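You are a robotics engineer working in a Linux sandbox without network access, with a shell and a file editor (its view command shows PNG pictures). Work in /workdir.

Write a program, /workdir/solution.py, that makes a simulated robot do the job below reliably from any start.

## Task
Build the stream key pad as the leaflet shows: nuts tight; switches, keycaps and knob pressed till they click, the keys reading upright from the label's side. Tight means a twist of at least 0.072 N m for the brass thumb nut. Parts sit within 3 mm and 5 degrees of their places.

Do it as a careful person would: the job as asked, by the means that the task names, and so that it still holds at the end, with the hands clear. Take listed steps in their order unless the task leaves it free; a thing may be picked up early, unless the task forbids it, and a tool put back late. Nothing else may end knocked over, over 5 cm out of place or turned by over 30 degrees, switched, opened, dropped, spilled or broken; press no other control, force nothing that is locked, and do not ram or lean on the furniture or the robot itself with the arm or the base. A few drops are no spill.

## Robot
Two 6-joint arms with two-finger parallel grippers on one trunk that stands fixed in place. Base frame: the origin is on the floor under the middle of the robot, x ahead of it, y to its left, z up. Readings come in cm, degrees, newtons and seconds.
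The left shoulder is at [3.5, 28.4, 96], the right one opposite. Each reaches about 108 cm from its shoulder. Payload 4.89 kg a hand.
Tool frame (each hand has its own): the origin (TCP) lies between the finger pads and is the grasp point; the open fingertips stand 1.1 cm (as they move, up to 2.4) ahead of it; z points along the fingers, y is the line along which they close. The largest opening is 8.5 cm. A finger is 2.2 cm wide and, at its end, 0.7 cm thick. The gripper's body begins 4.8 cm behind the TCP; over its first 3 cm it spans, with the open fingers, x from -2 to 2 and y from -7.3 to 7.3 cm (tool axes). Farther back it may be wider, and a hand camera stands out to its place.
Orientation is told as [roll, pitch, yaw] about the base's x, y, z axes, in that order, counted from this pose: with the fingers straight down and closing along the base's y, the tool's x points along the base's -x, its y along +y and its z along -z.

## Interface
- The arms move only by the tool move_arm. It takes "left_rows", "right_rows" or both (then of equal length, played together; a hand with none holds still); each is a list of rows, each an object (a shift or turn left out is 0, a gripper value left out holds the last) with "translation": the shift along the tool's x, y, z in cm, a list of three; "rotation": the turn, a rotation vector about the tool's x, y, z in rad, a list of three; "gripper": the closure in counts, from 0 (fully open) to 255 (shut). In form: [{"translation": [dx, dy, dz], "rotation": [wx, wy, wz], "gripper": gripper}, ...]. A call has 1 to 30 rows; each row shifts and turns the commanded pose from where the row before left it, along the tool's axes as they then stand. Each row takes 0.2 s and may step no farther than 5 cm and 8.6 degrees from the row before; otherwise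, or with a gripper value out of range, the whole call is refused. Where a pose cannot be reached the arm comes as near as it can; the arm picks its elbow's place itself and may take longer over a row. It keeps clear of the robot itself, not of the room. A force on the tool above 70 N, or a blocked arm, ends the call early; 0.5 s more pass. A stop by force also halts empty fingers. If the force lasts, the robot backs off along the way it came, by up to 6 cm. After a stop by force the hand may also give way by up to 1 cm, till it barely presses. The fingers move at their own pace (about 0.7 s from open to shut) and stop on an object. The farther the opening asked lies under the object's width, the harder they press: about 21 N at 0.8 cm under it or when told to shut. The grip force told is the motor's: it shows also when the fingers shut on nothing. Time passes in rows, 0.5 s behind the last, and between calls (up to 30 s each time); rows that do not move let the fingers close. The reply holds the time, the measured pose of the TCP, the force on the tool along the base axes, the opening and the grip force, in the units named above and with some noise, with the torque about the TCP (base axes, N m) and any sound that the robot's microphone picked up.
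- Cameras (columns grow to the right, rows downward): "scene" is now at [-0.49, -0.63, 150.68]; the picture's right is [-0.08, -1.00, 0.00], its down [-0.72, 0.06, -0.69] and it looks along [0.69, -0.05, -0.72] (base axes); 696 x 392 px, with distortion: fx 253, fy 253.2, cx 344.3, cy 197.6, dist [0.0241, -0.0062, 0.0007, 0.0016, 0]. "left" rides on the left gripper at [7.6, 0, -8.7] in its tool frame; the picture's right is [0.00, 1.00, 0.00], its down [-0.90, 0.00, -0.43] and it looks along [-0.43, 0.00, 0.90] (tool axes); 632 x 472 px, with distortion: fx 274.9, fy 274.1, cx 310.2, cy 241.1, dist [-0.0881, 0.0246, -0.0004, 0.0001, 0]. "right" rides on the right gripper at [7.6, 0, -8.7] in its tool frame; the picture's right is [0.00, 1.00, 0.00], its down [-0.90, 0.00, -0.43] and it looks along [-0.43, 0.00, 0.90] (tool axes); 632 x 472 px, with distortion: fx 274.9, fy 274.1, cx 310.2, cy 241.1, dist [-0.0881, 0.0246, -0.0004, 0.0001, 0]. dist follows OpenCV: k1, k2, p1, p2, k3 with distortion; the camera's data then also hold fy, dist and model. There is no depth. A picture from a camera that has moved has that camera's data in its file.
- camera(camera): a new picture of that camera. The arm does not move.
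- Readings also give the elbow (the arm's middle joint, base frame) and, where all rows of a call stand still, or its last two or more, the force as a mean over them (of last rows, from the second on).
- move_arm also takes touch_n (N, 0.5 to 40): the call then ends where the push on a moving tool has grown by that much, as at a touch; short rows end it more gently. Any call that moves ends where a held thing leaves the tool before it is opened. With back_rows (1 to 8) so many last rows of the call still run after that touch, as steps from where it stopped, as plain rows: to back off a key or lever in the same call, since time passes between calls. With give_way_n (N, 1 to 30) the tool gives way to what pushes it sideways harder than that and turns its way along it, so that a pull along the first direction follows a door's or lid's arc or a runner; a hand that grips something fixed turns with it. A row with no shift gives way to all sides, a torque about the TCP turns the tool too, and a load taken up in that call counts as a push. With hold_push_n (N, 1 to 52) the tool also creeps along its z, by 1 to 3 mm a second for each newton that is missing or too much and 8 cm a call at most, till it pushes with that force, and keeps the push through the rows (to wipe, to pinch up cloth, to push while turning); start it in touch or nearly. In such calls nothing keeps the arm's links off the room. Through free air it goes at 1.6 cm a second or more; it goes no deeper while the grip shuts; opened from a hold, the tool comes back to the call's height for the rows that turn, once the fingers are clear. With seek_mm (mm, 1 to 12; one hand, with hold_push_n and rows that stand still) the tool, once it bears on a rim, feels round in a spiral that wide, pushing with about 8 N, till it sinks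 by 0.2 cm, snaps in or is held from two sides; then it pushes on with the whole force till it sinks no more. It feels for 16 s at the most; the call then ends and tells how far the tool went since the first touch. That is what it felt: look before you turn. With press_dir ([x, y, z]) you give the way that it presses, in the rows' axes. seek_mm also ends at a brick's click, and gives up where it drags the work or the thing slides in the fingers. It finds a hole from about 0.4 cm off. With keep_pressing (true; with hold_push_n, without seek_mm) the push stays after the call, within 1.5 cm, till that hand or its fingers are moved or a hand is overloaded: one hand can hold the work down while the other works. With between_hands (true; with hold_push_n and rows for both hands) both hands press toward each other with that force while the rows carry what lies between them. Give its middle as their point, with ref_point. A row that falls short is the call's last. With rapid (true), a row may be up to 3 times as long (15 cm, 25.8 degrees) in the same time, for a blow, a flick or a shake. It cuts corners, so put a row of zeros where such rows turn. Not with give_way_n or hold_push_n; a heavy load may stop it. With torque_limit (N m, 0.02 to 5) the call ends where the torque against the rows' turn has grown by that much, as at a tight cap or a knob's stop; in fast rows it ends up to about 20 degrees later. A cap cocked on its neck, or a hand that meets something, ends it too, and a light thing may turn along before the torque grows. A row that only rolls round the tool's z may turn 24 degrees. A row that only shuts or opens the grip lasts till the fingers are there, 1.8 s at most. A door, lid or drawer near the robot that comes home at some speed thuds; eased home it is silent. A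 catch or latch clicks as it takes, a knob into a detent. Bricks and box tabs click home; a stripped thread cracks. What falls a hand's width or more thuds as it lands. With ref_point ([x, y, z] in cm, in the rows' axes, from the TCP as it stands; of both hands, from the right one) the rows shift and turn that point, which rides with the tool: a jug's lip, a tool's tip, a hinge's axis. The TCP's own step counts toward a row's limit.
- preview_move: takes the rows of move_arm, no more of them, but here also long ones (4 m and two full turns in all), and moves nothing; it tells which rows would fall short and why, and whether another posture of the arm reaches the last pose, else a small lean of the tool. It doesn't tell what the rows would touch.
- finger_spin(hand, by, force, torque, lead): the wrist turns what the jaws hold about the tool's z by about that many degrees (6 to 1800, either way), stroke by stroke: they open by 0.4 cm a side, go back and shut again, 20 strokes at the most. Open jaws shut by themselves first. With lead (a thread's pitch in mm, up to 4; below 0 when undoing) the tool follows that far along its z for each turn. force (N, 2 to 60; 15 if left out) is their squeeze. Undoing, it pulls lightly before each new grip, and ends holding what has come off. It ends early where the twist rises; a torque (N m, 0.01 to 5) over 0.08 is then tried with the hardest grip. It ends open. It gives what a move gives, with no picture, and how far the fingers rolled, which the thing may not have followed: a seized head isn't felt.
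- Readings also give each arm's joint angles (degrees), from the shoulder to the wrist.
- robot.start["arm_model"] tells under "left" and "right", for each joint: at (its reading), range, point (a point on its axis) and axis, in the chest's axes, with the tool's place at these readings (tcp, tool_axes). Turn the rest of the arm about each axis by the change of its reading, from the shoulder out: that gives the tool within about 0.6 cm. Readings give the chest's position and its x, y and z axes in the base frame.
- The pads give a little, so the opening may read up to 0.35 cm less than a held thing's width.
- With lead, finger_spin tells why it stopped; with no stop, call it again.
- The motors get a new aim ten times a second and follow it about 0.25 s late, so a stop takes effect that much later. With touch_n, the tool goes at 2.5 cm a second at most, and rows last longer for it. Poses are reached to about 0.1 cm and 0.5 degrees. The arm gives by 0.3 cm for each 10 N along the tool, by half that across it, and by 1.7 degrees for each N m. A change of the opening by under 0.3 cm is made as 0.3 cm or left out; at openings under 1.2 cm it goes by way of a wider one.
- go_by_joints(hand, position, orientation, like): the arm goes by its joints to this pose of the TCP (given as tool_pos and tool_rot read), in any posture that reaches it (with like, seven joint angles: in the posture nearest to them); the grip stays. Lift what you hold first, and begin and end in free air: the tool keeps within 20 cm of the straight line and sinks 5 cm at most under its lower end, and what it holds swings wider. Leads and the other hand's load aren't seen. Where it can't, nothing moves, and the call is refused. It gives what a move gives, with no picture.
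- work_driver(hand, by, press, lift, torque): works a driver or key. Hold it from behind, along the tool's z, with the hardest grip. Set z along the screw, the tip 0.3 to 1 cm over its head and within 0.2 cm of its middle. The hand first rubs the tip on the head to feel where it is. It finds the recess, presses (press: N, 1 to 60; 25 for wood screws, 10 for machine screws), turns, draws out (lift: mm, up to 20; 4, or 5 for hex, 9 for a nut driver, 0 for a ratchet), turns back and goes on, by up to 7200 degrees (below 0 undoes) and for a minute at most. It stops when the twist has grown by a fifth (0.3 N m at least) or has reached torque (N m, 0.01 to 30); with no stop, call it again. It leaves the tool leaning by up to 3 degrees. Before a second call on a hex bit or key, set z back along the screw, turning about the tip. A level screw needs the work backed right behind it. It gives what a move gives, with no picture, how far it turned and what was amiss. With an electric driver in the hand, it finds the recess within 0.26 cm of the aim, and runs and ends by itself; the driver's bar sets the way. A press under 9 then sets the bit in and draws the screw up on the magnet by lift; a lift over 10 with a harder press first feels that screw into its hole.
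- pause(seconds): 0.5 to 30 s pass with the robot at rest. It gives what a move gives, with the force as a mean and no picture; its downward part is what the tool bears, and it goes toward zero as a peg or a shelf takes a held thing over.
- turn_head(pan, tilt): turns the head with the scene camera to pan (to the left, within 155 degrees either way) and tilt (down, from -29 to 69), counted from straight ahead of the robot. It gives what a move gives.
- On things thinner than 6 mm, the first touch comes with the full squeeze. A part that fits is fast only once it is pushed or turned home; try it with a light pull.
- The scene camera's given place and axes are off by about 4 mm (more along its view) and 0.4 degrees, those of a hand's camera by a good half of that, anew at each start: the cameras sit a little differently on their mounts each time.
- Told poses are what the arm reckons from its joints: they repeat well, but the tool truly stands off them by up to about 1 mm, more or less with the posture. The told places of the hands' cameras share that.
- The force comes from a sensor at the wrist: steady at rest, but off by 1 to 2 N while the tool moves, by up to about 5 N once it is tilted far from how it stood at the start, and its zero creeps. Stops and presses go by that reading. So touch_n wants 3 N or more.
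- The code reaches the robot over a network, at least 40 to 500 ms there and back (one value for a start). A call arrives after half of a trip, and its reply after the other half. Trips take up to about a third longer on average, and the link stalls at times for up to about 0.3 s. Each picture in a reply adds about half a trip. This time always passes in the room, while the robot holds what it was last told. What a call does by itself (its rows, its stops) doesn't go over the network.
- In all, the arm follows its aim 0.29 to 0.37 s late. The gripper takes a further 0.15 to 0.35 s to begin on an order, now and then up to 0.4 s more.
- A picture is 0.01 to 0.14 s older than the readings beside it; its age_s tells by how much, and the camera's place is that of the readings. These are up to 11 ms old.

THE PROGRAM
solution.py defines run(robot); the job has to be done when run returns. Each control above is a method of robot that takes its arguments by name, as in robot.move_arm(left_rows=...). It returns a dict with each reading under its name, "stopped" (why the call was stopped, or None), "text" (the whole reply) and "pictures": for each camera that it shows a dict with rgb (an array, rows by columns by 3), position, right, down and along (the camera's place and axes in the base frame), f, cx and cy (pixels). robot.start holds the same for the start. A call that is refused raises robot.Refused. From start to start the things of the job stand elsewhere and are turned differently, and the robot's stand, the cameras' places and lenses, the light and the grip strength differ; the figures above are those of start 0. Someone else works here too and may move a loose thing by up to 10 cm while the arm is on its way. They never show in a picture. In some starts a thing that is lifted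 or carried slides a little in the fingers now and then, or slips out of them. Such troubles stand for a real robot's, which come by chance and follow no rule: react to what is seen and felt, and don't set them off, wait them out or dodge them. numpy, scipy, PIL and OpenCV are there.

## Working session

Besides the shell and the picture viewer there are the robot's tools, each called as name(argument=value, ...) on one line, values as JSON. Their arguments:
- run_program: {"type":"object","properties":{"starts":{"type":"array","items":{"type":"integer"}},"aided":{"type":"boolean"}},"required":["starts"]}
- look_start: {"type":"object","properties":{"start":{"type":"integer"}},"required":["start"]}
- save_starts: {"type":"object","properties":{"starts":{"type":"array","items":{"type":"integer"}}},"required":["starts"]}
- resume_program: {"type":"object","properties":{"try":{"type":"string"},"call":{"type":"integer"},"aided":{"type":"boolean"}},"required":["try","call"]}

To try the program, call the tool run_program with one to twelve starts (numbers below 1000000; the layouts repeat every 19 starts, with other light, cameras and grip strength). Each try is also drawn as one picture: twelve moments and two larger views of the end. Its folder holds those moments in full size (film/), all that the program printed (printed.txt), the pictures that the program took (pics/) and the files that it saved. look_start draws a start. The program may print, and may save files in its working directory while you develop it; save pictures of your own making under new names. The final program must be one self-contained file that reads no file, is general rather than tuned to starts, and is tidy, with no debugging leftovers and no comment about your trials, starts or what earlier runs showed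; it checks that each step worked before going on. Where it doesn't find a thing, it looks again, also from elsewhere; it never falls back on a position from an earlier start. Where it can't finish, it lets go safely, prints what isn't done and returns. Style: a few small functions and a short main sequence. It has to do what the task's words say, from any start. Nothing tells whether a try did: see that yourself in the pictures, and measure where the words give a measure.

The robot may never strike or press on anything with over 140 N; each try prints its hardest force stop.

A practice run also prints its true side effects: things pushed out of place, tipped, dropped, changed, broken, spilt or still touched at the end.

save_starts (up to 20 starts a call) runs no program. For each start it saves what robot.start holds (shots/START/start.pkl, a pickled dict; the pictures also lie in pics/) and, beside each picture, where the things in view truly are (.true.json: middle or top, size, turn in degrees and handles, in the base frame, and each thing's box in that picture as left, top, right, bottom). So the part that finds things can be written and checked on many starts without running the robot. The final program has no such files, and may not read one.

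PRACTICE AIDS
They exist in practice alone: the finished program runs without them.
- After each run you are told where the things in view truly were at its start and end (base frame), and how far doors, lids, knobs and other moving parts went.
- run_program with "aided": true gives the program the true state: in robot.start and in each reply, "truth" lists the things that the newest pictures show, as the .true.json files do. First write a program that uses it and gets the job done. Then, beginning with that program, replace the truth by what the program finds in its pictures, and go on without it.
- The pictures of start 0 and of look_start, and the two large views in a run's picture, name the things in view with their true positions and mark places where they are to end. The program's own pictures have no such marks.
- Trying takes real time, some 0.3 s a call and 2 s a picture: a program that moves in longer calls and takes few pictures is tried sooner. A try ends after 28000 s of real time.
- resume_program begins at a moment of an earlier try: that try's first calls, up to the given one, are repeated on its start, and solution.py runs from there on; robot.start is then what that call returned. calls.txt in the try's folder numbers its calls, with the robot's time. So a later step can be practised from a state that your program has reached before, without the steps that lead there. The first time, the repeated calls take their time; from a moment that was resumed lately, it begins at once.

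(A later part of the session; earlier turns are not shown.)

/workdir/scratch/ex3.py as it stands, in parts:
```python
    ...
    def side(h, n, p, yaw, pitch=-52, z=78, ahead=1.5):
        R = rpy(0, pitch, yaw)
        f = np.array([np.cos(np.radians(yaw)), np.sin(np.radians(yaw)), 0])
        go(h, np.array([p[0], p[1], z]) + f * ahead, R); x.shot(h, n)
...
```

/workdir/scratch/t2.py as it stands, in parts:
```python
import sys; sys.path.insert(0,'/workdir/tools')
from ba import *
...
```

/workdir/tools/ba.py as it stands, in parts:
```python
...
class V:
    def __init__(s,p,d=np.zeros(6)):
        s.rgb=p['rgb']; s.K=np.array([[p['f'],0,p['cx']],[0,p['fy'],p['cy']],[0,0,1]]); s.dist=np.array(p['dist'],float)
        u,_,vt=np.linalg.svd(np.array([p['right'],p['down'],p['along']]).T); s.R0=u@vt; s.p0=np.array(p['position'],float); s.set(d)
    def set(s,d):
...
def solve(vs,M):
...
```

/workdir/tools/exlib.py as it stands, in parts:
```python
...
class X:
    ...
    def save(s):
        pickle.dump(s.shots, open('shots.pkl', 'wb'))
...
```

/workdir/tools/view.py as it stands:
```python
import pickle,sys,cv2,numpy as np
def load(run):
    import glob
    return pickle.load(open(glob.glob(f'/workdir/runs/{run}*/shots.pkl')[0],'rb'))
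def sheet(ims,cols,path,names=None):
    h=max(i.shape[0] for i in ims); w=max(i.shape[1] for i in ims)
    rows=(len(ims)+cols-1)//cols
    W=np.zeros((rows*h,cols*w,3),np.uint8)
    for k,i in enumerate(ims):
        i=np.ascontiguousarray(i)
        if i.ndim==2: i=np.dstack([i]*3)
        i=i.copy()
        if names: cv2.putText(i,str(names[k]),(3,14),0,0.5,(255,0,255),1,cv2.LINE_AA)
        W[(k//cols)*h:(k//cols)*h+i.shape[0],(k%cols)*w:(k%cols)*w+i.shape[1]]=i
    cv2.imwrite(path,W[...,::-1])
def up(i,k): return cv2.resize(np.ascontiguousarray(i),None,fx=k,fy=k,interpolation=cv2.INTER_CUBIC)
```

View /workdir/scratch/a.png

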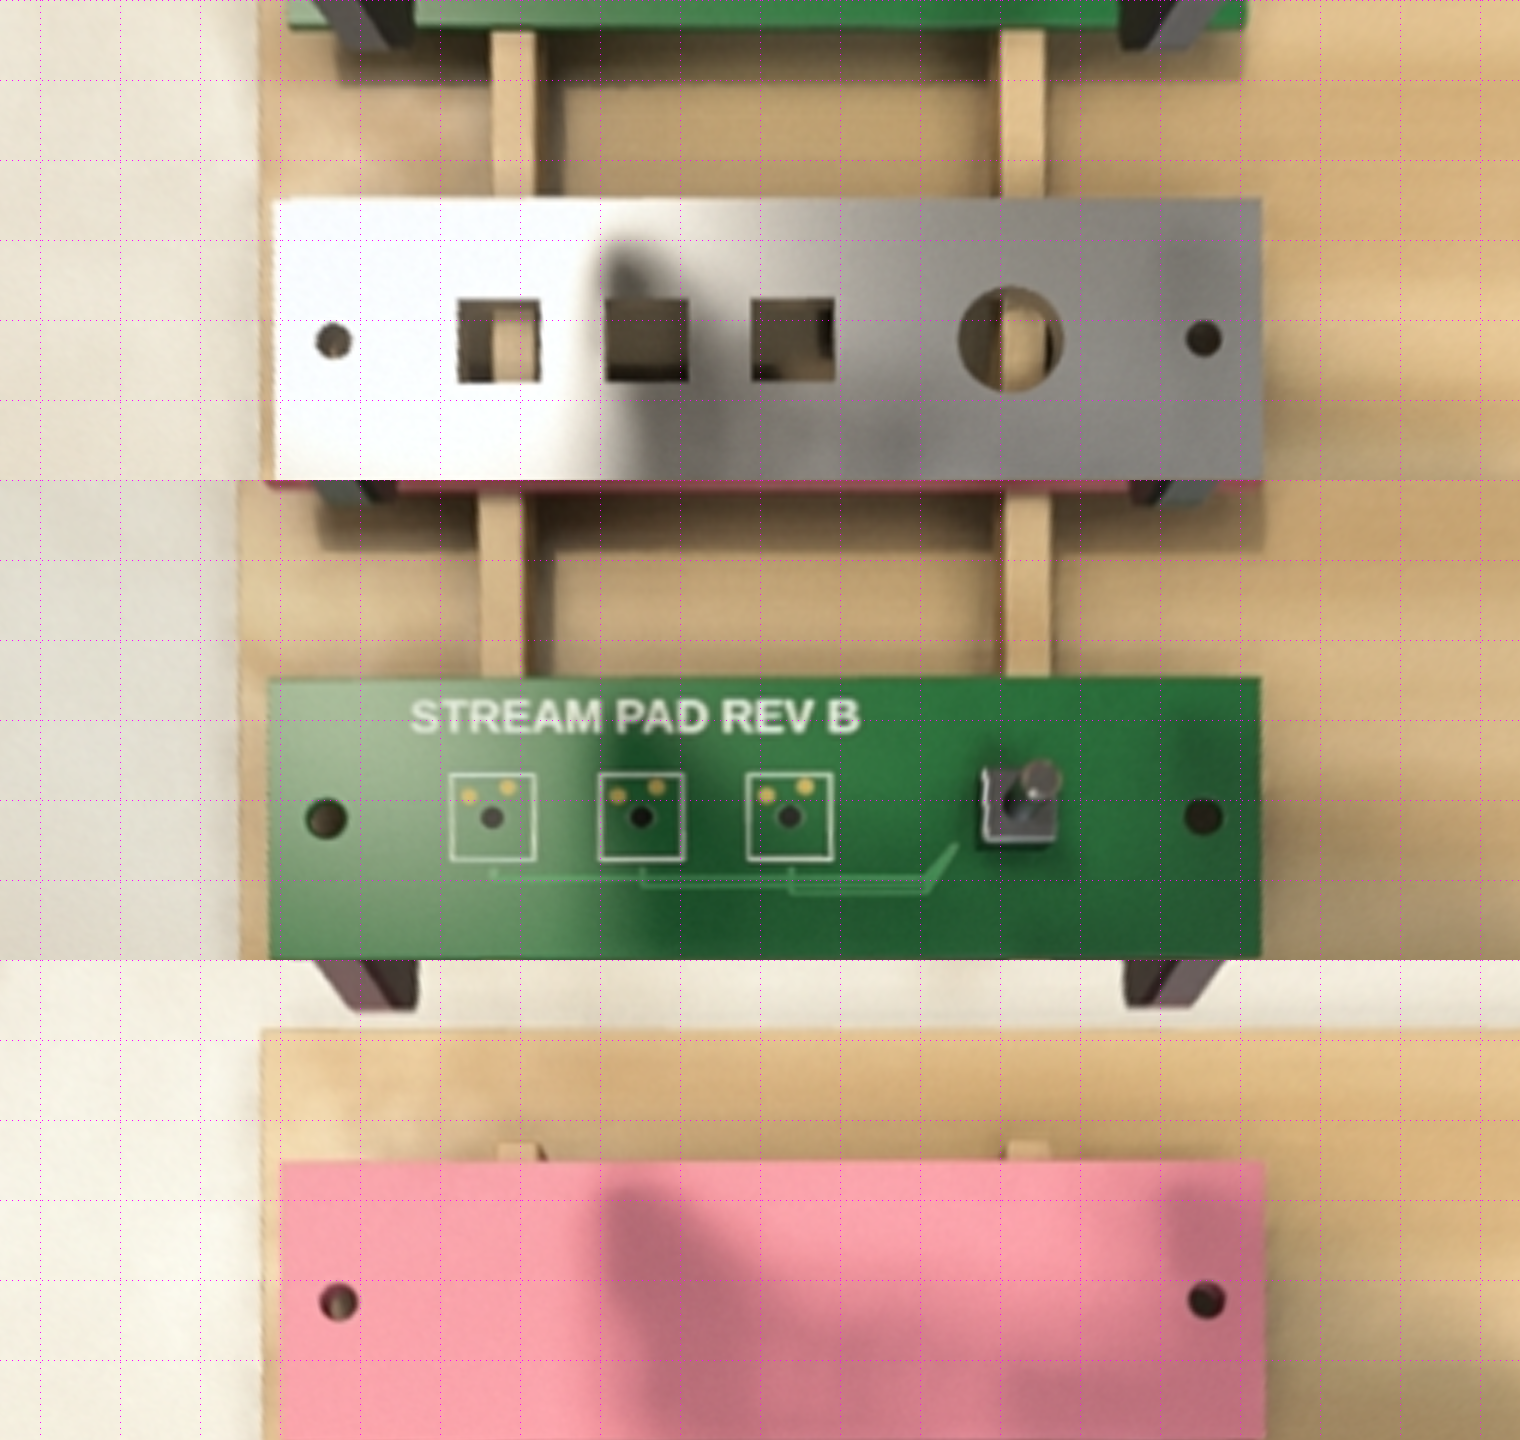

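```bash
cd /workdir; mkdir -p src; cat > src/a_head.py <<'E'
"""Builds the stream key pad: base, foam, circuit board, plate, nuts, switches, keycaps, knob.

Lengths are in cm and angles in degrees. A pose is a 4 x 4 matrix; a part's origin is the middle of its
underside, with x to the right and y to the back as one sees the finished pad from the label's side.
"""
from collections import namedtuple

import cv2
import numpy as np
from scipy.optimize import least_squares
from scipy.spatial.transform import Rotation


class Failed(Exception):
    """A step did not work."""


# ---------------------------------------------------------------- geometry

def pose(at=(0, 0, 0), yaw=0.0, pitch=0.0, roll=0.0):
    T = np.eye(4)
    T[:3, :3] = Rotation.from_euler('xyz', [roll, pitch, yaw], degrees=True).as_matrix()
    T[:3, 3] = at
    return T


def twist(d):
    """The pose that shifts by d[:3] and turns by the rotation vector d[3:] (rad)."""
    T = pose(d[:3])
    T[:3, :3] = Rotation.from_rotvec(d[3:6]).as_matrix()
    return T


def untwist(T):
    return np.r_[T[:3, 3], Rotation.from_matrix(T[:3, :3]).as_rotvec()]


def apply(T, points):
    return np.asarray(points, float) @ T[:3, :3].T + T[:3, 3]


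def wrap(angle, period=360):
    return (angle + period / 2) % period - period / 2


def yaw_of(T):
    return np.degrees(np.arctan2(T[1, 0], T[0, 0]))


def tilt_of(T):
    return np.degrees(np.arccos(np.clip(T[2, 2], -1, 1)))


def rectangle(length, width, z, x=0.0):
    return np.array([[x + a * length / 2, b * width / 2, z] for a, b in ((1, 1), (-1, 1), (-1, -1), (1, -1))])


def circle(diameter, z, x=0.0):
    a = np.linspace(0, 2 * np.pi, 24, endpoint=False)
    return np.c_[x + diameter / 2 * np.cos(a), diameter / 2 * np.sin(a), np.full(24, z)]


def block(length, width, z0, z1, x=0.0):
    return np.r_[rectangle(length, width, z0, x), rectangle(length, width, z1, x)]


def drum(diameter, z0, z1, x=0.0):
    return np.r_[circle(diameter, z0, x), circle(diameter, z1, x)]


def taper(*levels):
    return np.concatenate([rectangle(width, width, z) for width, z in levels])


inv, norm = np.linalg.inv, np.linalg.norm
E
cat > scratch/fit0.py <<'E'
import sys; sys.path.insert(0,'/workdir/tools')
from view import *
exec(open('/workdir/src/a_head.py').read())
Shape = namedtuple('Shape', 'solids rims')
class View:
    def __init__(self, picture, mount_error=np.zeros(6)):
        self.rgb = picture['rgb'].astype(np.float32)
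        self.focal, self.centre = np.array([picture['f'], picture['fy']]), np.array([picture['cx'], picture['cy']])
        self.dist = np.array(picture['dist'], float)
        self.told = pose(picture['position'])
        self.told[:3, :3] = Rotation.from_matrix(np.c_[picture['right'], picture['down'], picture['along']]).as_matrix()
        self.pose = self.told @ twist(mount_error)
        self.hidden = None
    def project(self, points, camera=None):
        T = self.pose if camera is None else camera
        c = (np.asarray(points, float) - T[:3, 3]) @ T[:3, :3]
        depth = np.maximum(c[..., 2], 0.3)
        x, y = c[..., 0] / depth, c[..., 1] / depth
        r = np.minimum(x * x + y * y, 3.0)
        k1, k2, p1, p2 = self.dist[:4]
        k = 1 + r * (k1 + r * k2)
        return np.stack([x * k + 2 * p1 * x * y + p2 * (r + 2 * x * x), y * k + p1 * (r + 2 * y * y) + 2 * p2 * x * y], -1) * self.focal + self.centre
    def sample(self, uv, image=None):
        uv = uv.astype(np.float32)
        return cv2.remap(self.rgb if image is None else image, uv[..., 0], uv[..., 1], cv2.INTER_CUBIC, borderMode=cv2.BORDER_REPLICATE)

def outline(shape, T, view, spacing=2.5):
    """returns (solid idx, i, j, t) """
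    eye = inv(view.pose) @ T
    flat = lambda P: (lambda c: c[:, :2] / np.maximum(c[:, 2:], 0.3) * view.focal)(apply(eye, P))
    hulls = [cv2.convexHull(flat(s).astype(np.float32), returnPoints=False).ravel() for s in shape.solids]
    loops = [(s, h) for s, h in zip(shape.solids, hulls)] + [(r, np.arange(len(r))) for r in shape.rims]
    polys = [flat(s[h]) for s, h in zip(shape.solids, hulls)]
    out = []; off = 0
    for k, (s, h) in enumerate(loops):
        p = flat(s[h]); e = np.roll(p, -1, 0) - p; L = norm(e, axis=1); cum = np.r_[0, np.cumsum(L)]
        at = np.arange(spacing / 2, cum[-1], spacing); i = np.searchsorted(cum, at) - 1; t = (at - cum[i]) / L[i]
        q = p[i] + t[:, None] * e[i]
        keep = np.ones(len(q), bool)
        if len(s) < 20: keep &= (t * L[i] > 1.5) & ((1 - t) * L[i] > 1.5)
        for m, poly in enumerate(polys):
            if m == k or (k >= len(polys) and m == 0): continue
            d = np.roll(poly, -1, 0) - poly; n = np.c_[d[:, 1], -d[:, 0]] / (norm(d, axis=1)[:, None] + 1e-9)
            keep &= ((q[:, None] - poly) * n).sum(2).max(1) > 0.2
        out.append(np.c_[off + h[i], off + np.roll(h, -1)[i], t][keep]); off += len(s)
    o = np.concatenate(out)
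    return o[:, 0].astype(int), o[:, 1].astype(int), o[:, 2:]

def verts(shape): return np.concatenate(list(shape.solids) + list(shape.rims))

def edges(shape, T, view, reach):
    i, j, t = outline(shape, T, view)
    Vx = verts(shape); P = Vx[i] * (1 - t) + Vx[j] * t; D = Vx[j] - Vx[i]
    uv = view.project(apply(T, P)); d = view.project(apply(T, P + D * 0.01)) - uv
    d /= norm(d, axis=1)[:, None] + 1e-12; n = np.c_[d[:, 1], -d[:, 0]]
    h, w = view.rgb.shape[:2]
    ok = (uv > 4).all(1) & (uv < [w - 5, h - 5]).all(1)
    if view.hidden is not None: ok &= view.hidden[np.clip(uv[:, 1].astype(int), 0, h - 1), np.clip(uv[:, 0].astype(int), 0, w - 1)] == 0
    i, j, t, uv, d, n = i[ok], j[ok], t[ok], uv[ok], d[ok], n[ok]
    if not len(i): return None
    s = np.arange(-reach - 1, reach + 1.01, 0.5)
    line = uv[:, None] + s[:, None] * n[:, None]
    c = sum(view.sample(line + a * d[:, None]) for a in (-1, 0, 1)) / 3
    g = norm(c[:, 2:] - c[:, :-2], axis=2); s = s[1:-1]
    peak = (g[:, 1:-1] >= g[:, :-2]) & (g[:, 1:-1] > g[:, 2:])
    score = peak * np.sqrt(g[:, 1:-1]) * np.exp(-0.5 * (s[1:-1] / (0.7 * reach)) ** 2)
    k = score.argmax(1) + 1; r = np.arange(len(k))
    a, b, c = g[r, k - 1], g[r, k], g[r, k + 1]
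    shift = s[k] + 0.25 * np.clip((a - c) / np.minimum(a - 2 * b + c, -1e-6), -1, 1)
    wt = (score.max(1) > 0) * np.clip((b - 4) / 16, 0, 1)
    return i, j, t, uv + shift[:, None] * n, n, wt

def joint(items, x0, sig, reaches=(5, 3, 2, 1.5, 1.5)):
    """items: list of (view, fn(x)->(shape,T,camera))"""
    x = np.array(x0, float); x0 = x.copy()
    for reach in reaches:
        E = []
        for v, fn in items:
            sh, T, cam = fn(x); v.pose = cam; E.append(edges(sh, T, v, reach))
        def res(x):
            o = []
            for (v, fn), e in zip(items, E):
                if e is None: continue
                sh, T, cam = fn(x); i, j, t, uv, n, wt = e; Vx = verts(sh)
                o.append(((v.project(apply(T, Vx[i] * (1 - t) + Vx[j] * t), cam) - uv) * n).sum(1) * wt)
            return np.r_[np.concatenate(o), 0.3 * (x - x0) / sig]
        r = least_squares(res, x, loss='cauchy', f_scale=reach / 5, x_scale=sig, max_nfev=12); x = r.x
    e = res(x)[:-len(x)]
    return x, np.median(np.abs(e)), E

def draw(view, shape, T, k=5, h=None):
    i, j, t = outline(shape, T, view); Vx = verts(shape); uv = view.project(apply(T, Vx[i] * (1 - t) + Vx[j] * t))
    if h: c = uv.mean(0).astype(int); lo = np.maximum(c - h, 0); hi = c + h
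    else: lo = np.maximum(uv.min(0).astype(int) - 8, 0); hi = uv.max(0).astype(int) + 8
    im = up(view.rgb[lo[1]:hi[1], lo[0]:hi[0]].astype(np.uint8), k)
    for u in (uv - lo + 0.5) * k - 0.5: cv2.circle(im, tuple(np.round(u).astype(int)), 1, (0, 255, 255), -1)
    return im[::-1, ::-1]
E
cat > scratch/t3.py <<'E'
exec(open('/workdir/scratch/fit0.py').read())
np.set_printoptions(precision=3,suppress=True,linewidth=150)
S={s['name']:s for s in load('003')}; S2={s['name']:s for s in load('002')}; S4={s['name']:s for s in load('004_start0')}
def mask(v,row=275):
    v.hidden=np.zeros(v.rgb.shape[:2],np.uint8); v.hidden[row:,:250]=1; v.hidden[row:,385:]=1; v.hidden[415:]=1; return v
# mount
A=[];B=[]
for n in S:
    if n.startswith('cal'):
        v=View(S[n]['pic']); p,R=S[n]['pose']; A.append(np.c_[R,np.eye(3)]); B.append(v.told[:3,3]-p)
r=np.linalg.lstsq(np.concatenate(A),np.concatenate(B),rcond=None); print('mount',r[0],np.std(np.concatenate(A)@r[0]-np.concatenate(B)))
# plate
vs=[mask(View(S[n]['pic'])) for n in S if n.startswith('lcal')]+[mask(View(S2['plate']['pic']))]+[mask(View(S['side_plate']['pic']))]
def plate(x):
    sx,sd,k0,kp,ks,kx,kd,th=x
    return Shape([block(16.8,4.8,0,th)],[circle(sd,th,-sx),circle(sd,th,sx),circle(kd,th,kx)]+[rectangle(ks,ks,th,k0+kp*i) for i in range(3)])
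T0=pose((68.2,20,73.5),-90)
items=[(v,lambda x,v=v:(plate(x[12:]),T0@twist(x[:6]),v.told@twist(x[6:12]))) for v in vs]
x,e,E=joint(items,np.r_[np.zeros(12),7.4,.6,-4.55,2.5,1.42,4.15,1.8,.5],np.r_[[.3]*3,[.01]*3,[.3]*3,[.005]*3,[.05]*8],(8,6,4,3,2,1.5,1.5))
print(x[:3],np.degrees(x[3:6]),x[6:9],np.degrees(x[9:12]),x[12:],e); dL=x[6:12]; np.save('/workdir/scratch/dL0.npy',dL)
ims=[draw(vs[k],plate(x[12:]),T0@twist(x[:6]),2) for k in (5,6)]
dR=np.load('/workdir/scratch/dR0.npy')
vs=[mask(View(p['pic'])) for p in (S2['baseA'],S2['baseB'],S2['baseC'],S4['base'],S4['stud'],S['cal0'],S['cal50'],S['cal-50'],S['cal-100'],S['cal100'],S['calp0_-25'])]
def base(x):
    L,W,H,r,sx,sd,sh=x
    return Shape([np.r_[block(L,W-2*r,r,H-r),block(L-2*r,W,r,H-r),block(L-2*r,W-2*r,0,H)],drum(sd,H,sh,sx),drum(sd,H,sh,-sx)],[])
T0=pose((79.5,-3.5,72.7),-17)
items=[(v,lambda x,v=v:(base(x[12:]),T0@twist(x[:6]),v.told@twist(x[6:12]))) for v in vs]
x,e,E=joint(items,np.r_[np.zeros(6),dR,17.2,5.6,1.2,.1,7.4,.5,3.0],np.r_[[.3]*3,[.01]*3,[.3]*3,[.005]*3,[.1]*7],(5,4,3,2,1.5,1.5))
print(x[:3],np.degrees(x[3:6]),x[6:9],np.degrees(x[9:12]),x[12:],e)
ims+=[draw(vs[k],base(x[12:]),T0@twist(x[:6]),2) for k in (0,3)]
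sheet(ims,2,'/workdir/scratch/a.png')
E
time python3 scratch/t3.py
```

```text
mount [ 7.562  0.004 -8.717 -0.081  0.084  0.071] 0.012314772446419604
[0.117 0.041 0.001] [ 0.054 -0.053  0.259] [ 0.066 -0.207 -0.085] [-0.117 -0.079 -0.137] [ 7.387  0.586 -4.588  2.492  1.407  4.098  1.805  0.51 ] 0.10979601261883407
[-0.146  0.098 -0.222] [ 0.279 -0.018  0.315] [ 0.081 -0.131  0.279] [-0.294  0.318 -0.038] [17.144  5.503  1.544  0.237  7.339  0.436  3.127] 0.17103808312372815
real	0m4.104s
user	0m7.455s
sys	0m0.200s
```

View /workdir/scratch/a.png

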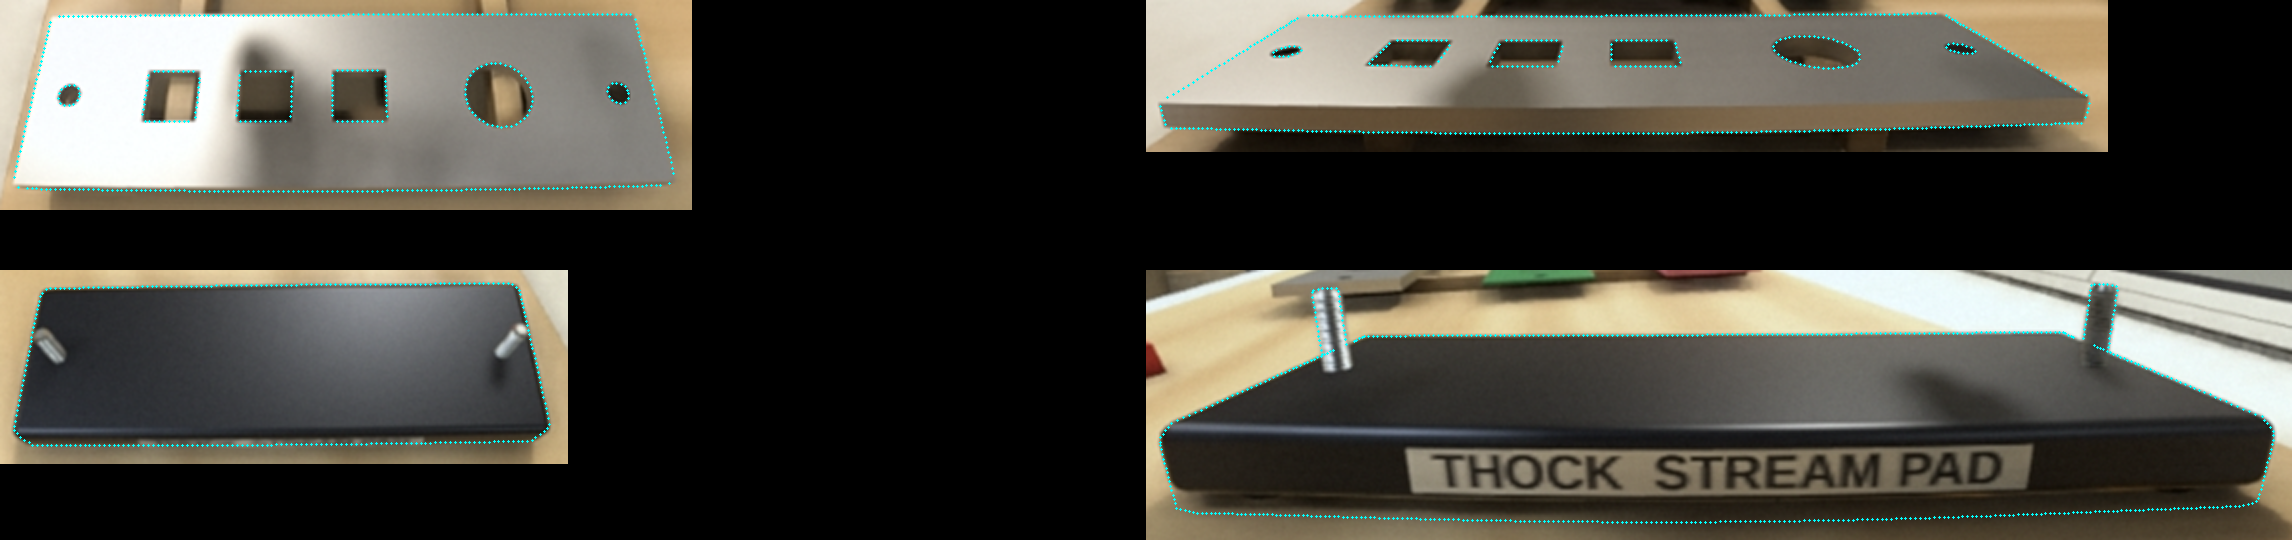

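```bash
cd /workdir; cat > scratch/t4.py <<'E'
exec(open('/workdir/scratch/fit0.py').read())
np.set_printoptions(precision=3,suppress=True,linewidth=150)
S={s['name']:s for s in load('003')}; S2={s['name']:s for s in load('002')}; S4={s['name']:s for s in load('004_start0')}
def mask(v,row=275):
    v.hidden=np.zeros(v.rgb.shape[:2],np.uint8); v.hidden[row:,:250]=1; v.hidden[row:,385:]=1; v.hidden[415:]=1; return v
dR=np.load('/workdir/scratch/dR0.npy'); dL=np.load('/workdir/scratch/dL0.npy')
ims=[]
def do(name,shots,shape,T0,p0,sg,d,show,k=5,h=36,dsig=1e-2,reach=(3,3,2,1.5,1.5,1.2)):
    vs=[mask(View(p['pic'])) for p in shots]
    items=[(v,lambda x,v=v:(shape(x[12:]),T0@twist(x[:6]),v.told@twist(x[6:12]))) for v in vs]
    x,e,E=joint(items,np.r_[np.zeros(6),d,p0],np.r_[.3,.3,.1,.001,.001,.05,np.r_[[.3]*3,[.005]*3]*dsig,sg],reach)
    T=T0@twist(x[:6]); print(name,T[:3,3],round(yaw_of(T),2),x[6:9],np.degrees(x[9:12]),x[12:],round(e,3))
    for s in show: ims.append(draw(vs[s],shape(x[12:]),T,k,h))
cal=[S[n] for n in S if n.startswith('cal')]
def base(x):
    L,W,H,r,sx,sd,sh,z0=x
    return Shape([np.r_[block(L,W-2*r,z0+r,H-r),block(L-2*r,W,z0+r,H-r),block(L-2*r,W-2*r,z0,H)],drum(sd,H,sh,sx),drum(sd,H,sh,-sx)],[])
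for ds in (1e-2,1):
  do('base',[S2['baseA'],S2['baseB'],S2['baseC'],S4['base'],S4['stud']]+cal,base,pose((79.47,-3.5,72.7),-17),[17.2,5.6,1.2,.1,7.4,.5,3.0,.2],[.05]*8,dR,[],dsig=ds)
def sw(x):
    a,z1,f,z2,w0,w1,z3,w2,z4,st,z5=x
    return Shape([taper((a,0),(a,z1)),taper((f,z1),(f,z2)),taper((w0,z2),(w1,z3),(w2,z4)),np.r_[block(st,.13,z4,z5),block(.13,st,z4,z5)]],[])
do('sw',[S4['rsw'],S4['rsw2'],S2['rsw'],S['cal50'],S['cal100'],S['cal150']],sw,pose((73.2,-16.2,72.7),133),[1.38,.5,1.56,.56,1.5,1.3,1.05,1.15,1.16,.4,1.52],[.03]*11,dR,[0,1,2])
def key(x):
    a,b,h=x
    return Shape([taper((a,0),(b,h))],[])
do('key',[S4['bkey'],S2['bkey'],S['g0'],S['g40']],key,pose((67.5,-25,72.7),54),[1.8,1.5,.95],[.1]*3,dR,[0,1])
def nut(x):
    a,z1,b,z2,c=x
    return Shape([np.r_[drum(b,z1+c,z2-c),drum(b-2*c,z1,z2)],drum(a,0,z1)],[circle(.5,z2)])
do('nut',[S4['nut'],S2['nut'],S2['baseA'],S2['baseC'],S['cal100'],S['cal150']],nut,pose((83.4,-11.8,72.7),0),[1.1,.4,1.82,1.2,.08],[.1]*5,dR,[0,1])
def knob(x):
    b,z2,c=x
    return Shape([np.r_[drum(b,0,z2-c),circle(b-2*c,z2)]],[])
do('knob',[S4['knob'],S2['knob'],S2['baseB'],S['g0']],knob,pose((81.2,-23.7,72.7),0),[2.18,1.6,.1],[.1]*3,dR,[0,1])
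L=[S[n] for n in S if n.startswith('lcal')]+[S2['plate'],S2['pcb'],S2['foam'],S['side_plate'],S['side_pcb']]
def pcb(x):
    th,hd,ex,ew,eh,sd,sh=x
    return Shape([block(16.8,4.8,0,th),block(ew,ew,th,eh,ex),drum(sd,eh,sh,ex)],[circle(hd,th,-7.4),circle(hd,th,7.4)])
do('pcb',L,pcb,pose((76.15,20.05,73.5),-90),[.16,.68,4.1,1.2,.66,.6,1.9],[.1]*7,dL,[])
def foam(x):
    return Shape([block(x[2],x[3],0,x[0])],[circle(x[1],x[0],-7.4),circle(x[1],x[0],7.4)])
do('foam',L,foam,pose((84.15,20.1,73.5),-90),[.4,.65,16.8,4.8],[.1]*4,dL,[])
sheet(ims,5,'/workdir/scratch/a.png')
E
time python3 scratch/t4.py
```

```text
base [79.39  -3.366 72.612] -16.69 [ 0.086 -0.072  0.26 ] [-0.258  0.293 -0.039] [17.078  5.484  1.457  0.19   7.349  0.441  2.996  0.079] 0.192
base [79.391 -3.367 72.626] -16.71 [ 0.082 -0.074  0.262] [-0.262  0.302 -0.024] [17.078  5.483  1.442  0.191  7.347  0.44   2.994  0.063] 0.189
sw [ 73.192 -16.162  72.83 ] 132.33 [0.051 0.025 0.356] [-0.149  0.238 -0.04 ] [1.341 0.541 1.549 0.946 1.499 1.295 1.05  1.149 1.158 0.367 2.144] 0.039
key [ 67.405 -24.916  72.806] 54.68 [0.108 0.023 0.196] [-0.149  0.238 -0.04 ] [1.77  1.51  0.888] 0.188
nut [ 83.31  -11.74   72.741] -8.38 [0.108 0.013 0.195] [-0.149  0.238 -0.04 ] [1.28  0.31  1.798 1.218 0.061] 0.158
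knob [ 81.054 -23.56   72.806] -5.36 [0.108 0.024 0.196] [-0.149  0.238 -0.04 ] [2.139 1.58  0.097] 0.166
pcb [76.244 19.923 73.496] -89.8 [ 0.063 -0.222 -0.111] [-0.156 -0.08  -0.137] [0.136 0.643 4.093 1.2   0.766 0.602 1.83 ] 0.196
foam [84.269 19.942 73.497] -89.81 [ 0.048 -0.205 -0.111] [-0.16  -0.078 -0.136] [ 0.404  0.625 16.779  4.713] 0.179
real	0m13.851s
user	0m23.998s
sys	0m0.148s
```

View /workdir/scratch/a.png

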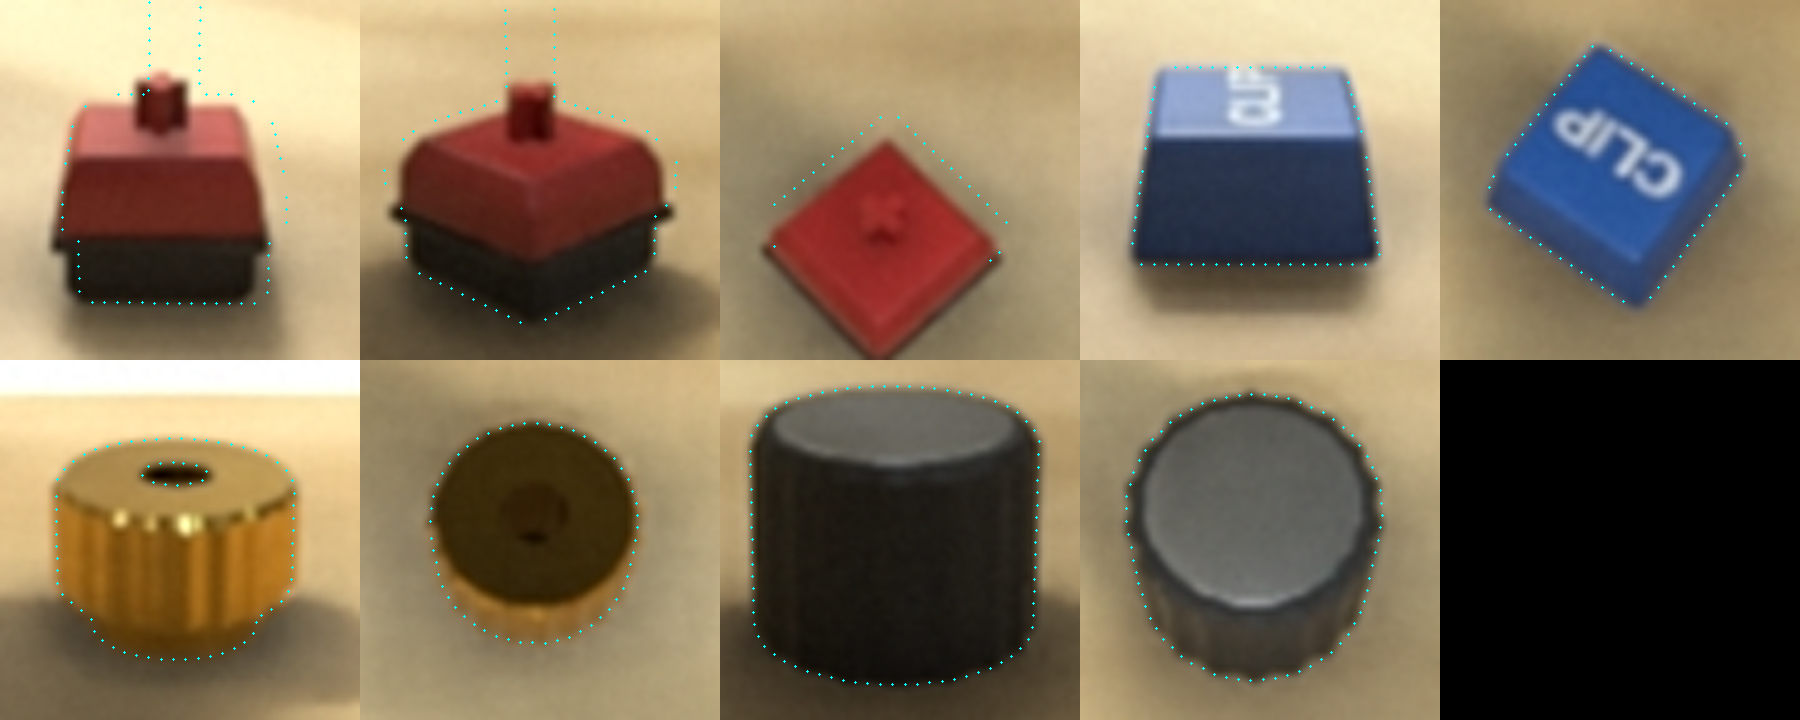

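```bash
cd /workdir; cat > src/b_models.py <<'E'


# ---------------------------------------------------------------- the kit and the hand

Shape = namedtuple('Shape', 'solids rims', defaults=[()])  # convex solids, and loops drawn on top faces
STUDS, KEYS, SHAFT = (-7.4, 7.4), {'red': -4.6, 'blue': -2.1, 'yellow': 0.4}, 4.1
BASE_TOP, STUD_TOP = 1.2, 3.0


def stud_holes(diameter, z):
    return [circle(diameter, z, x) for x in STUDS]


SHAPES = {
    'base': Shape([np.r_[block(17.15, 5.3, 0.35, 1.1), block(16.9, 5.55, 0.35, 1.1), block(16.9, 5.3, 0.35, BASE_TOP)]]
                  + [drum(0.46, BASE_TOP, STUD_TOP, x) for x in STUDS]),
    'foam': Shape([block(16.8, 4.76, 0, 0.4)], stud_holes(0.63, 0.4)),
    'circuit board': Shape([block(16.8, 4.8, 0, 0.16), block(1.2, 1.2, 0.16, 0.76, SHAFT), drum(0.6, 0.76, 1.85, SHAFT)],
                           stud_holes(0.65, 0.16)),
    'plate': Shape([block(16.8, 4.8, 0, 0.5)], stud_holes(0.59, 0.5) + [circle(1.8, 0.5, SHAFT)]
                   + [rectangle(1.41, 1.41, 0.5, x) for x in KEYS.values()]),
    'nut': Shape([np.r_[drum(1.8, 0.41, 1.14), drum(1.68, 0.35, 1.2)], drum(1.2, 0, 0.35)]),
    'switch': Shape([taper((1.5, 0.56), (1.3, 1.05), (1.15, 1.15)), taper((0.32, 1.15), (0.32, 1.5)),
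                     taper((1.38, 0), (1.38, 0.5)), taper((1.56, 0.5), (1.56, 0.56))]),
    'keycap': Shape([taper((1.78, 0), (1.5, 0.93))]),
    'knob': Shape([np.r_[drum(2.15, 0, 1.5), circle(1.95, 1.6)]]),
}

DOWN = pose(pitch=180)
MOUNT = np.array([[0, -0.9028, -0.4301, 7.562], [1, 0, 0, 0], [0, -0.4301, 0.9028, -8.717], [0, 0, 0, 1]])


def fingertip(opening):
    """How far the fingertips stand ahead of the TCP."""
    return np.sqrt(5.715 ** 2 - (opening / 2 - 0.55) ** 2) - 3.305


def hand_solids(opening):
    """Pads, links and body of a gripper, in its tool frame."""
    y, z = opening / 2, fingertip(opening)
    pad = [(1.1, y, z), (1.1, y + 0.75, z), (1.1, y, z - 3.8), (1.1, y + 1.4, z - 2.6), (1.1, y + 1.4, z - 3.8)]
    link = [(1.95, y + 0.2, z - 4.3), (1.95, y + 0.9, z - 3.5), (1.4, y + 3.1, z - 4.5), (1.4, y + 3.6, z - 5.5),
            (1.95, 0.5, -8.0), (1.4, 4.0, -8.5)]
    solids = [np.array([(a * px, side * py, pz) for px, py, pz in part for a in (1, -1)])
              for part in (pad, link) for side in (1, -1)]
    return solids + [np.r_[block(4.2, 4.2, -8.0, -4.8), block(6.5, 7.5, -8.0, -7.0)]]
E
cat > src/c_vision.py <<'E'


# ---------------------------------------------------------------- pictures and model fitting

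class View:
    """A picture of a hand's camera. `hidden` marks what the hand, or what it holds, covers."""

    def __init__(self, picture, opening, mount_error):
        self.rgb = picture['rgb'].astype(np.float32)
        self.focal = np.array([picture['f'], picture['fy']])
        self.centre = np.array([picture['cx'], picture['cy']])
        self.dist = np.array(picture['dist'], float)
        self.told = pose(picture['position'])
        self.told[:3, :3] = Rotation.from_matrix(np.c_[picture['right'], picture['down'], picture['along']]).as_matrix()
        self.tool = self.told @ inv(MOUNT)
        self.pose = self.told @ mount_error
        self.hidden = np.zeros(self.rgb.shape[:2], np.uint8)
        self.hide(hand_solids(opening), self.tool)

    def project(self, points):
        c = (np.asarray(points, float) - self.pose[:3, 3]) @ self.pose[:3, :3]
        x, y = np.moveaxis(c[..., :2] / np.maximum(c[..., 2:], 0.3), -1, 0)
        r = np.minimum(x * x + y * y, 3.0)
        k1, k2, p1, p2 = self.dist[:4]
        k = 1 + r * (k1 + r * k2)
        bent = [x * k + 2 * p1 * x * y + p2 * (r + 2 * x * x), y * k + p1 * (r + 2 * y * y) + 2 * p2 * x * y]
        return np.stack(bent, -1) * self.focal + self.centre

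    def rays(self, pixels):
        """Unit directions in the camera's own axes."""
        flat = (np.reshape(pixels, (-1, 1, 2)) - self.centre) / self.focal
        d = np.c_[cv2.undistortPoints(flat, np.eye(3), self.dist)[:, 0], np.ones(len(flat))]
        return d / norm(d, axis=1)[:, None]

    def on_level(self, pixels, z):
        d = self.rays(pixels) @ self.pose[:3, :3].T
        return self.pose[:3, 3] + d * (z - self.pose[2, 3]) / np.minimum(d[:, 2:], -1e-3)

    def sample(self, pixels, image=None):
        u, v = np.moveaxis(pixels.astype(np.float32), -1, 0)
        return cv2.remap(self.rgb if image is None else image, u, v, cv2.INTER_CUBIC, borderMode=cv2.BORDER_REPLICATE)

    def shows(self, pixels):
        size = np.array(self.hidden.shape[::-1])
        at = np.clip(pixels, 0, size - 1).astype(int)
        return ((pixels > 4) & (pixels < size - 5)).all(-1) & (self.hidden[at[..., 1], at[..., 0]] == 0)

    def hide(self, solids, T):
        for solid in solids:
            hull = cv2.convexHull(self.project(apply(T, solid)).round().astype(np.int32))
            cv2.fillConvexPoly(self.hidden, hull, 1)
            cv2.polylines(self.hidden, [hull], True, 1, 7)


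def outline(shape, T, view):
    """Points along the edges of a shape that the view should show, and the edges' directions (part's frame)."""
    def flat(points):
        c = apply(inv(view.pose) @ T, points)
        return c[:, :2] / np.maximum(c[:, 2:], 0.3) * view.focal

    hulls = [s[cv2.convexHull(flat(s).astype(np.float32), returnPoints=False).ravel()] for s in shape.solids]
    points, directions = [], []
    for k, loop in enumerate(hulls + list(shape.rims)):
        sides = np.roll(loop, -1, 0) - loop
        length = norm(flat(loop + sides) - flat(loop), axis=1)
        ends = np.r_[0, np.cumsum(length)]
        along = np.arange(1, ends[-1], max(2, ends[-1] / 300))
        i = np.searchsorted(ends, along) - 1
        p = loop[i] + ((along - ends[i]) / length[i])[:, None] * sides[i]
        keep = (length[i] < 8) | (np.minimum(along - ends[i], ends[i + 1] - along) > 1.5)
        for m, hull in enumerate(hulls):
            if m != k and (m > 0 or k < len(hulls)):
                corners = flat(hull)
                d = np.roll(corners, -1, 0) - corners
                out = np.c_[d[:, 1], -d[:, 0]] / (norm(d, axis=1)[:, None] + 1e-9)
                keep &= ((flat(p)[:, None] - corners) * out).sum(2).max(1) > 0.2
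        points.append(p[keep])
        directions.append(sides[i][keep] / norm(sides[i][keep], axis=1)[:, None])
    return np.concatenate(points), np.concatenate(directions)


def find_edges(shape, T, view, reach):
    """For each outline point in view: the nearest clear edge in the picture, its normal and its weight."""
    points, directions = outline(shape, T, view)
    seen = view.shows(view.project(apply(T, points)))
    points, directions = points[seen], directions[seen]
    if not len(points):
        return points, np.zeros((0, 2)), np.zeros((0, 2)), np.zeros(0)
    pixels = view.project(apply(T, points))
    along = view.project(apply(T, points + 0.01 * directions)) - pixels
    along /= norm(along, axis=1)[:, None] + 1e-12
    normal = along[:, ::-1] * [1, -1]
    steps = np.arange(-reach - 1, reach + 1.01, 0.5)
    line = pixels[:, None] + steps[:, None] * normal[:, None]
    colour = sum(view.sample(line + a * along[:, None]) for a in (-1, 0, 1)) / 3
    slope = norm(colour[:, 2:] - colour[:, :-2], axis=2)
    before, here, after, steps = slope[:, :-2], slope[:, 1:-1], slope[:, 2:], steps[2:-2]
    score = (here >= before) * (here > after) * np.sqrt(here) * np.exp(-(steps / reach) ** 2)
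    best = np.arange(len(points)), score.argmax(1)
    shift = steps[best[1]] + 0.25 * np.clip((before - after) / np.minimum(before + after - 2 * here, -1e-6), -1, 1)[best]
    weight = (score[best] > 0) * np.clip((here[best] - 4) / 12, 0, 1)
    return points, pixels + shift[:, None] * normal, normal, weight


FREE = (0.5, 0.5, 0.5, 0.2, 0.2, 0.2)
LEVEL = (1, 1, 0.3, 1e-5, 1e-5, 0.2)
PLANAR = (1, 1, 1e-4, 1e-5, 1e-5, 0.2)


def fit(shape, T, views, slack, reaches=(6, 4, 3, 2, 1.5)):
    """Moves a pose, within `slack` (cm and rad, part's axes), onto the pictures' edges.

    Returns it with the share of the outline that lies on an edge."""
    first, stiffness, share = T, 1 / np.square(slack), 0.0
    for reach in reaches:
        edges = [(view, *find_edges(shape, T, view, reach)) for view in views]
        weight = np.concatenate([e[4] for e in edges])
        if len(weight) < 12:
            return T, 0.0

        def misses(at):
            return np.concatenate([((v.project(apply(at, p)) - found) * n).sum(1) for v, p, found, n, _ in edges])

        miss = misses(T)
        J = np.stack([misses(T @ twist(d)) - miss for d in 1e-4 * np.eye(6)], 1) / 1e-4
        step, drift = np.zeros(6), untwist(inv(first) @ T)
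        for width in (reach, reach / 2, reach / 3, reach / 4):
            w = weight / (1 + ((miss + J @ step) / width) ** 2)
            step = -np.linalg.solve((J.T * w) @ J + np.diag(stiffness), (J.T * w) @ miss + stiffness * drift)
        T = T @ twist(step)
        share = np.mean((np.abs(miss + J @ step) < 0.7) * weight)
    return T, share


def level_grid(T, half_x, half_y, step):
    """Points in the x-y plane of a pose, as a picture seen from above with x to the right."""
    x, y = np.meshgrid(np.arange(-half_x, half_x + 1e-6, step), np.arange(half_y, -half_y - 1e-6, -step))
    return apply(T, np.stack([x, y, 0 * x], -1))


def landmarks(view, middle):
    """Small features around a place: where they seem to lie, their rays and their looks."""
    grid = level_grid(pose(middle), 15, 15, 0.06)
    pixels = view.project(grid)
    grey = cv2.cvtColor(view.sample(pixels).clip(0, 255).astype(np.uint8), cv2.COLOR_RGB2GRAY)
    mask = cv2.erode(view.shows(pixels).astype(np.uint8), np.ones((15, 15)))
    sift = cv2.SIFT_create(600, contrastThreshold=0.015, enable_precise_upscale=True)
    spots = [cv2.KeyPoint(*k.pt, k.size, 0, 0, k.octave) for k in sift.detect(grey, mask) if k.size < 12]
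    spots, looks = sift.compute(grey, list({k.pt: k for k in spots}.values()))
    if not spots:
        raise Failed('the camera shows nothing to calibrate on')
    places = grid[0, 0] + np.array([(k.pt[0], -k.pt[1], 0) for k in spots]) * 0.06
    return places, view.rays(view.project(places)), looks


def solve_mount(views, middle):
    """How the camera sits off its told place, from features that several views share."""
    marks, pairs = [landmarks(view, middle) for view in views], []
    for i, (places, rays, looks) in enumerate(marks):
        for j, (other_places, other_rays, other_looks) in enumerate(marks[:i]):
            unlike = cdist(looks, other_looks) + 1e3 * (cdist(places, other_places) > 1.5)
            pairs += [(i, j, rays[a], other_rays[b]) for a, b in enumerate(unlike.argmin(1))
                      if unlike[a, b] < 200 and unlike[:, b].argmin() == a]
    if len(pairs) < 40:
        raise Failed('too few features to calibrate the camera')
    i, j, a, b = map(np.array, zip(*pairs))
    spread = np.array([0.25] * 3 + [0.005] * 3)

    def misses(error):
        cameras = np.array([view.told @ twist(error) for view in views])
        one, two = (np.einsum('nij,nj->ni', cameras[k, :3, :3], d) for k, d in ((i, a), (j, b)))
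        across = np.cross(cameras[i, :3, 3] - cameras[j, :3, 3], two)
        return np.r_[(one * across).sum(1) / norm(across, axis=1) / 0.0015, error / spread]

    error = np.zeros(6)
    for scale in (8, 3, 1):
        error = least_squares(misses, error, loss='cauchy', f_scale=scale, x_scale=spread).x
    return twist(error)
E
sed -i 's/^from scipy.spatial.transform import Rotation/from scipy.spatial.distance import cdist\nfrom scipy.spatial.transform import Rotation/' src/a_head.py
cat > tools/dev.py <<'E'
import sys,glob,json,time; sys.path.insert(0,'/workdir/tools')
from view import *
for _f in sorted(glob.glob('/workdir/src/*.py')): exec(compile(open(_f).read(),_f,'exec'))
np.set_printoptions(precision=3,suppress=True,linewidth=170)
def draw(view, items, k=5, h=None, mask=False):
    uv=np.concatenate([view.project(apply(T,outline(s,T,view)[0])) for s,T in items])
    ok=view.shows(uv); H,W=view.rgb.shape[:2]
    if h=='all': lo=np.array([0,0]); hi=np.array([W,H])
    elif h: c=uv.mean(0).astype(int); lo=np.clip(c-h,0,[W-10,H-10]); hi=np.maximum(c+h,lo+10)
    else: lo=np.clip(uv.min(0).astype(int)-10,0,[W-10,H-10]); hi=np.maximum(uv.max(0).astype(int)+10,lo+10)
    rgb=view.rgb.astype(np.uint8).copy()
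    if mask: rgb[(view.hidden-cv2.erode(view.hidden,np.ones((3,3))))>0]=(255,0,255)
    im=up(rgb[lo[1]:hi[1],lo[0]:hi[0]],k)
    for u in (uv[ok]-lo+0.5)*k-0.5: cv2.circle(im,tuple(np.round(u).astype(int)),1 if k>2 else 0,(0,255,255),-1)
    return im[::-1,::-1]
def show(T): return f'{T[:3,3]} yaw {yaw_of(T):.2f} tilt {tilt_of(T):.2f}'
E
cat > scratch/t5.py <<'E'
exec(open('/workdir/tools/dev.py').read())
S={s['name']:s for s in load('003')}; S2={s['name']:s for s in load('002')}; S4={s['name']:s for s in load('004_start0')}
I=np.eye(4)
for N in (['cal-150','cal-100','cal-50','cal0','cal50','cal100','cal150','calp0_20','calp0_-25','calp25_0','calp-25_0','side_nut','side_stud','g0'],['cal-100','cal0','cal100','calp0_-25','g0'],['cal-50','cal50','cal150','calp0_-25','side_nut'],['cal-150','cal-50','cal50','calp0_-25','calp0_20','side_stud']):
    t=time.time(); d=untwist(solve_mount([View(S[n]['pic'],8.5,I) for n in N],(72,-8,73))); print(d[:3],np.degrees(d[3:]),time.time()-t)
E=twist(np.load('/workdir/scratch/dR0.npy'))
ims=[]
for n in ('g0','g120','g190','g255'):
    v=View(S[n]['pic'],S[n]['width'],E); rgb=(255*(v.rgb/255)**0.6).astype(np.uint8); rgb[(v.hidden-cv2.erode(v.hidden,np.ones((3,3))))>0]=(255,0,255); ims.append(rgb[220:][::-1,::-1])
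sheet(ims,2,'/workdir/scratch/a.png')
vs=[View(p['pic'],8.5,E) for p in (S4['rsw'],S4['rsw2'],S2['rsw'],S['cal50'],S['cal100'],S['cal150'])]
T,q=fit(SHAPES['switch'],pose((73.1,-16.1,72.8),133),vs,LEVEL); print(show(T),q)
sheet([draw(v,[(SHAPES['switch'],T)],6,30) for v in vs[:4]],4,'/workdir/scratch/b.png')
E
python3 scratch/t5.py
```

```text
[0.113 0.028 0.197] [-0.149  0.229 -0.041] 1.9191348552703857
[0.106 0.03  0.14 ] [-0.146  0.238  0.133] 0.565540075302124
[0.157 0.056 0.198] [-0.042  0.105  0.032] 0.6068921089172363
[0.114 0.012 0.174] [-0.135  0.181  0.091] 0.6409690380096436
[ 73.052 -16.079  72.773] yaw 132.92 tilt 0.00 0.7276443
```

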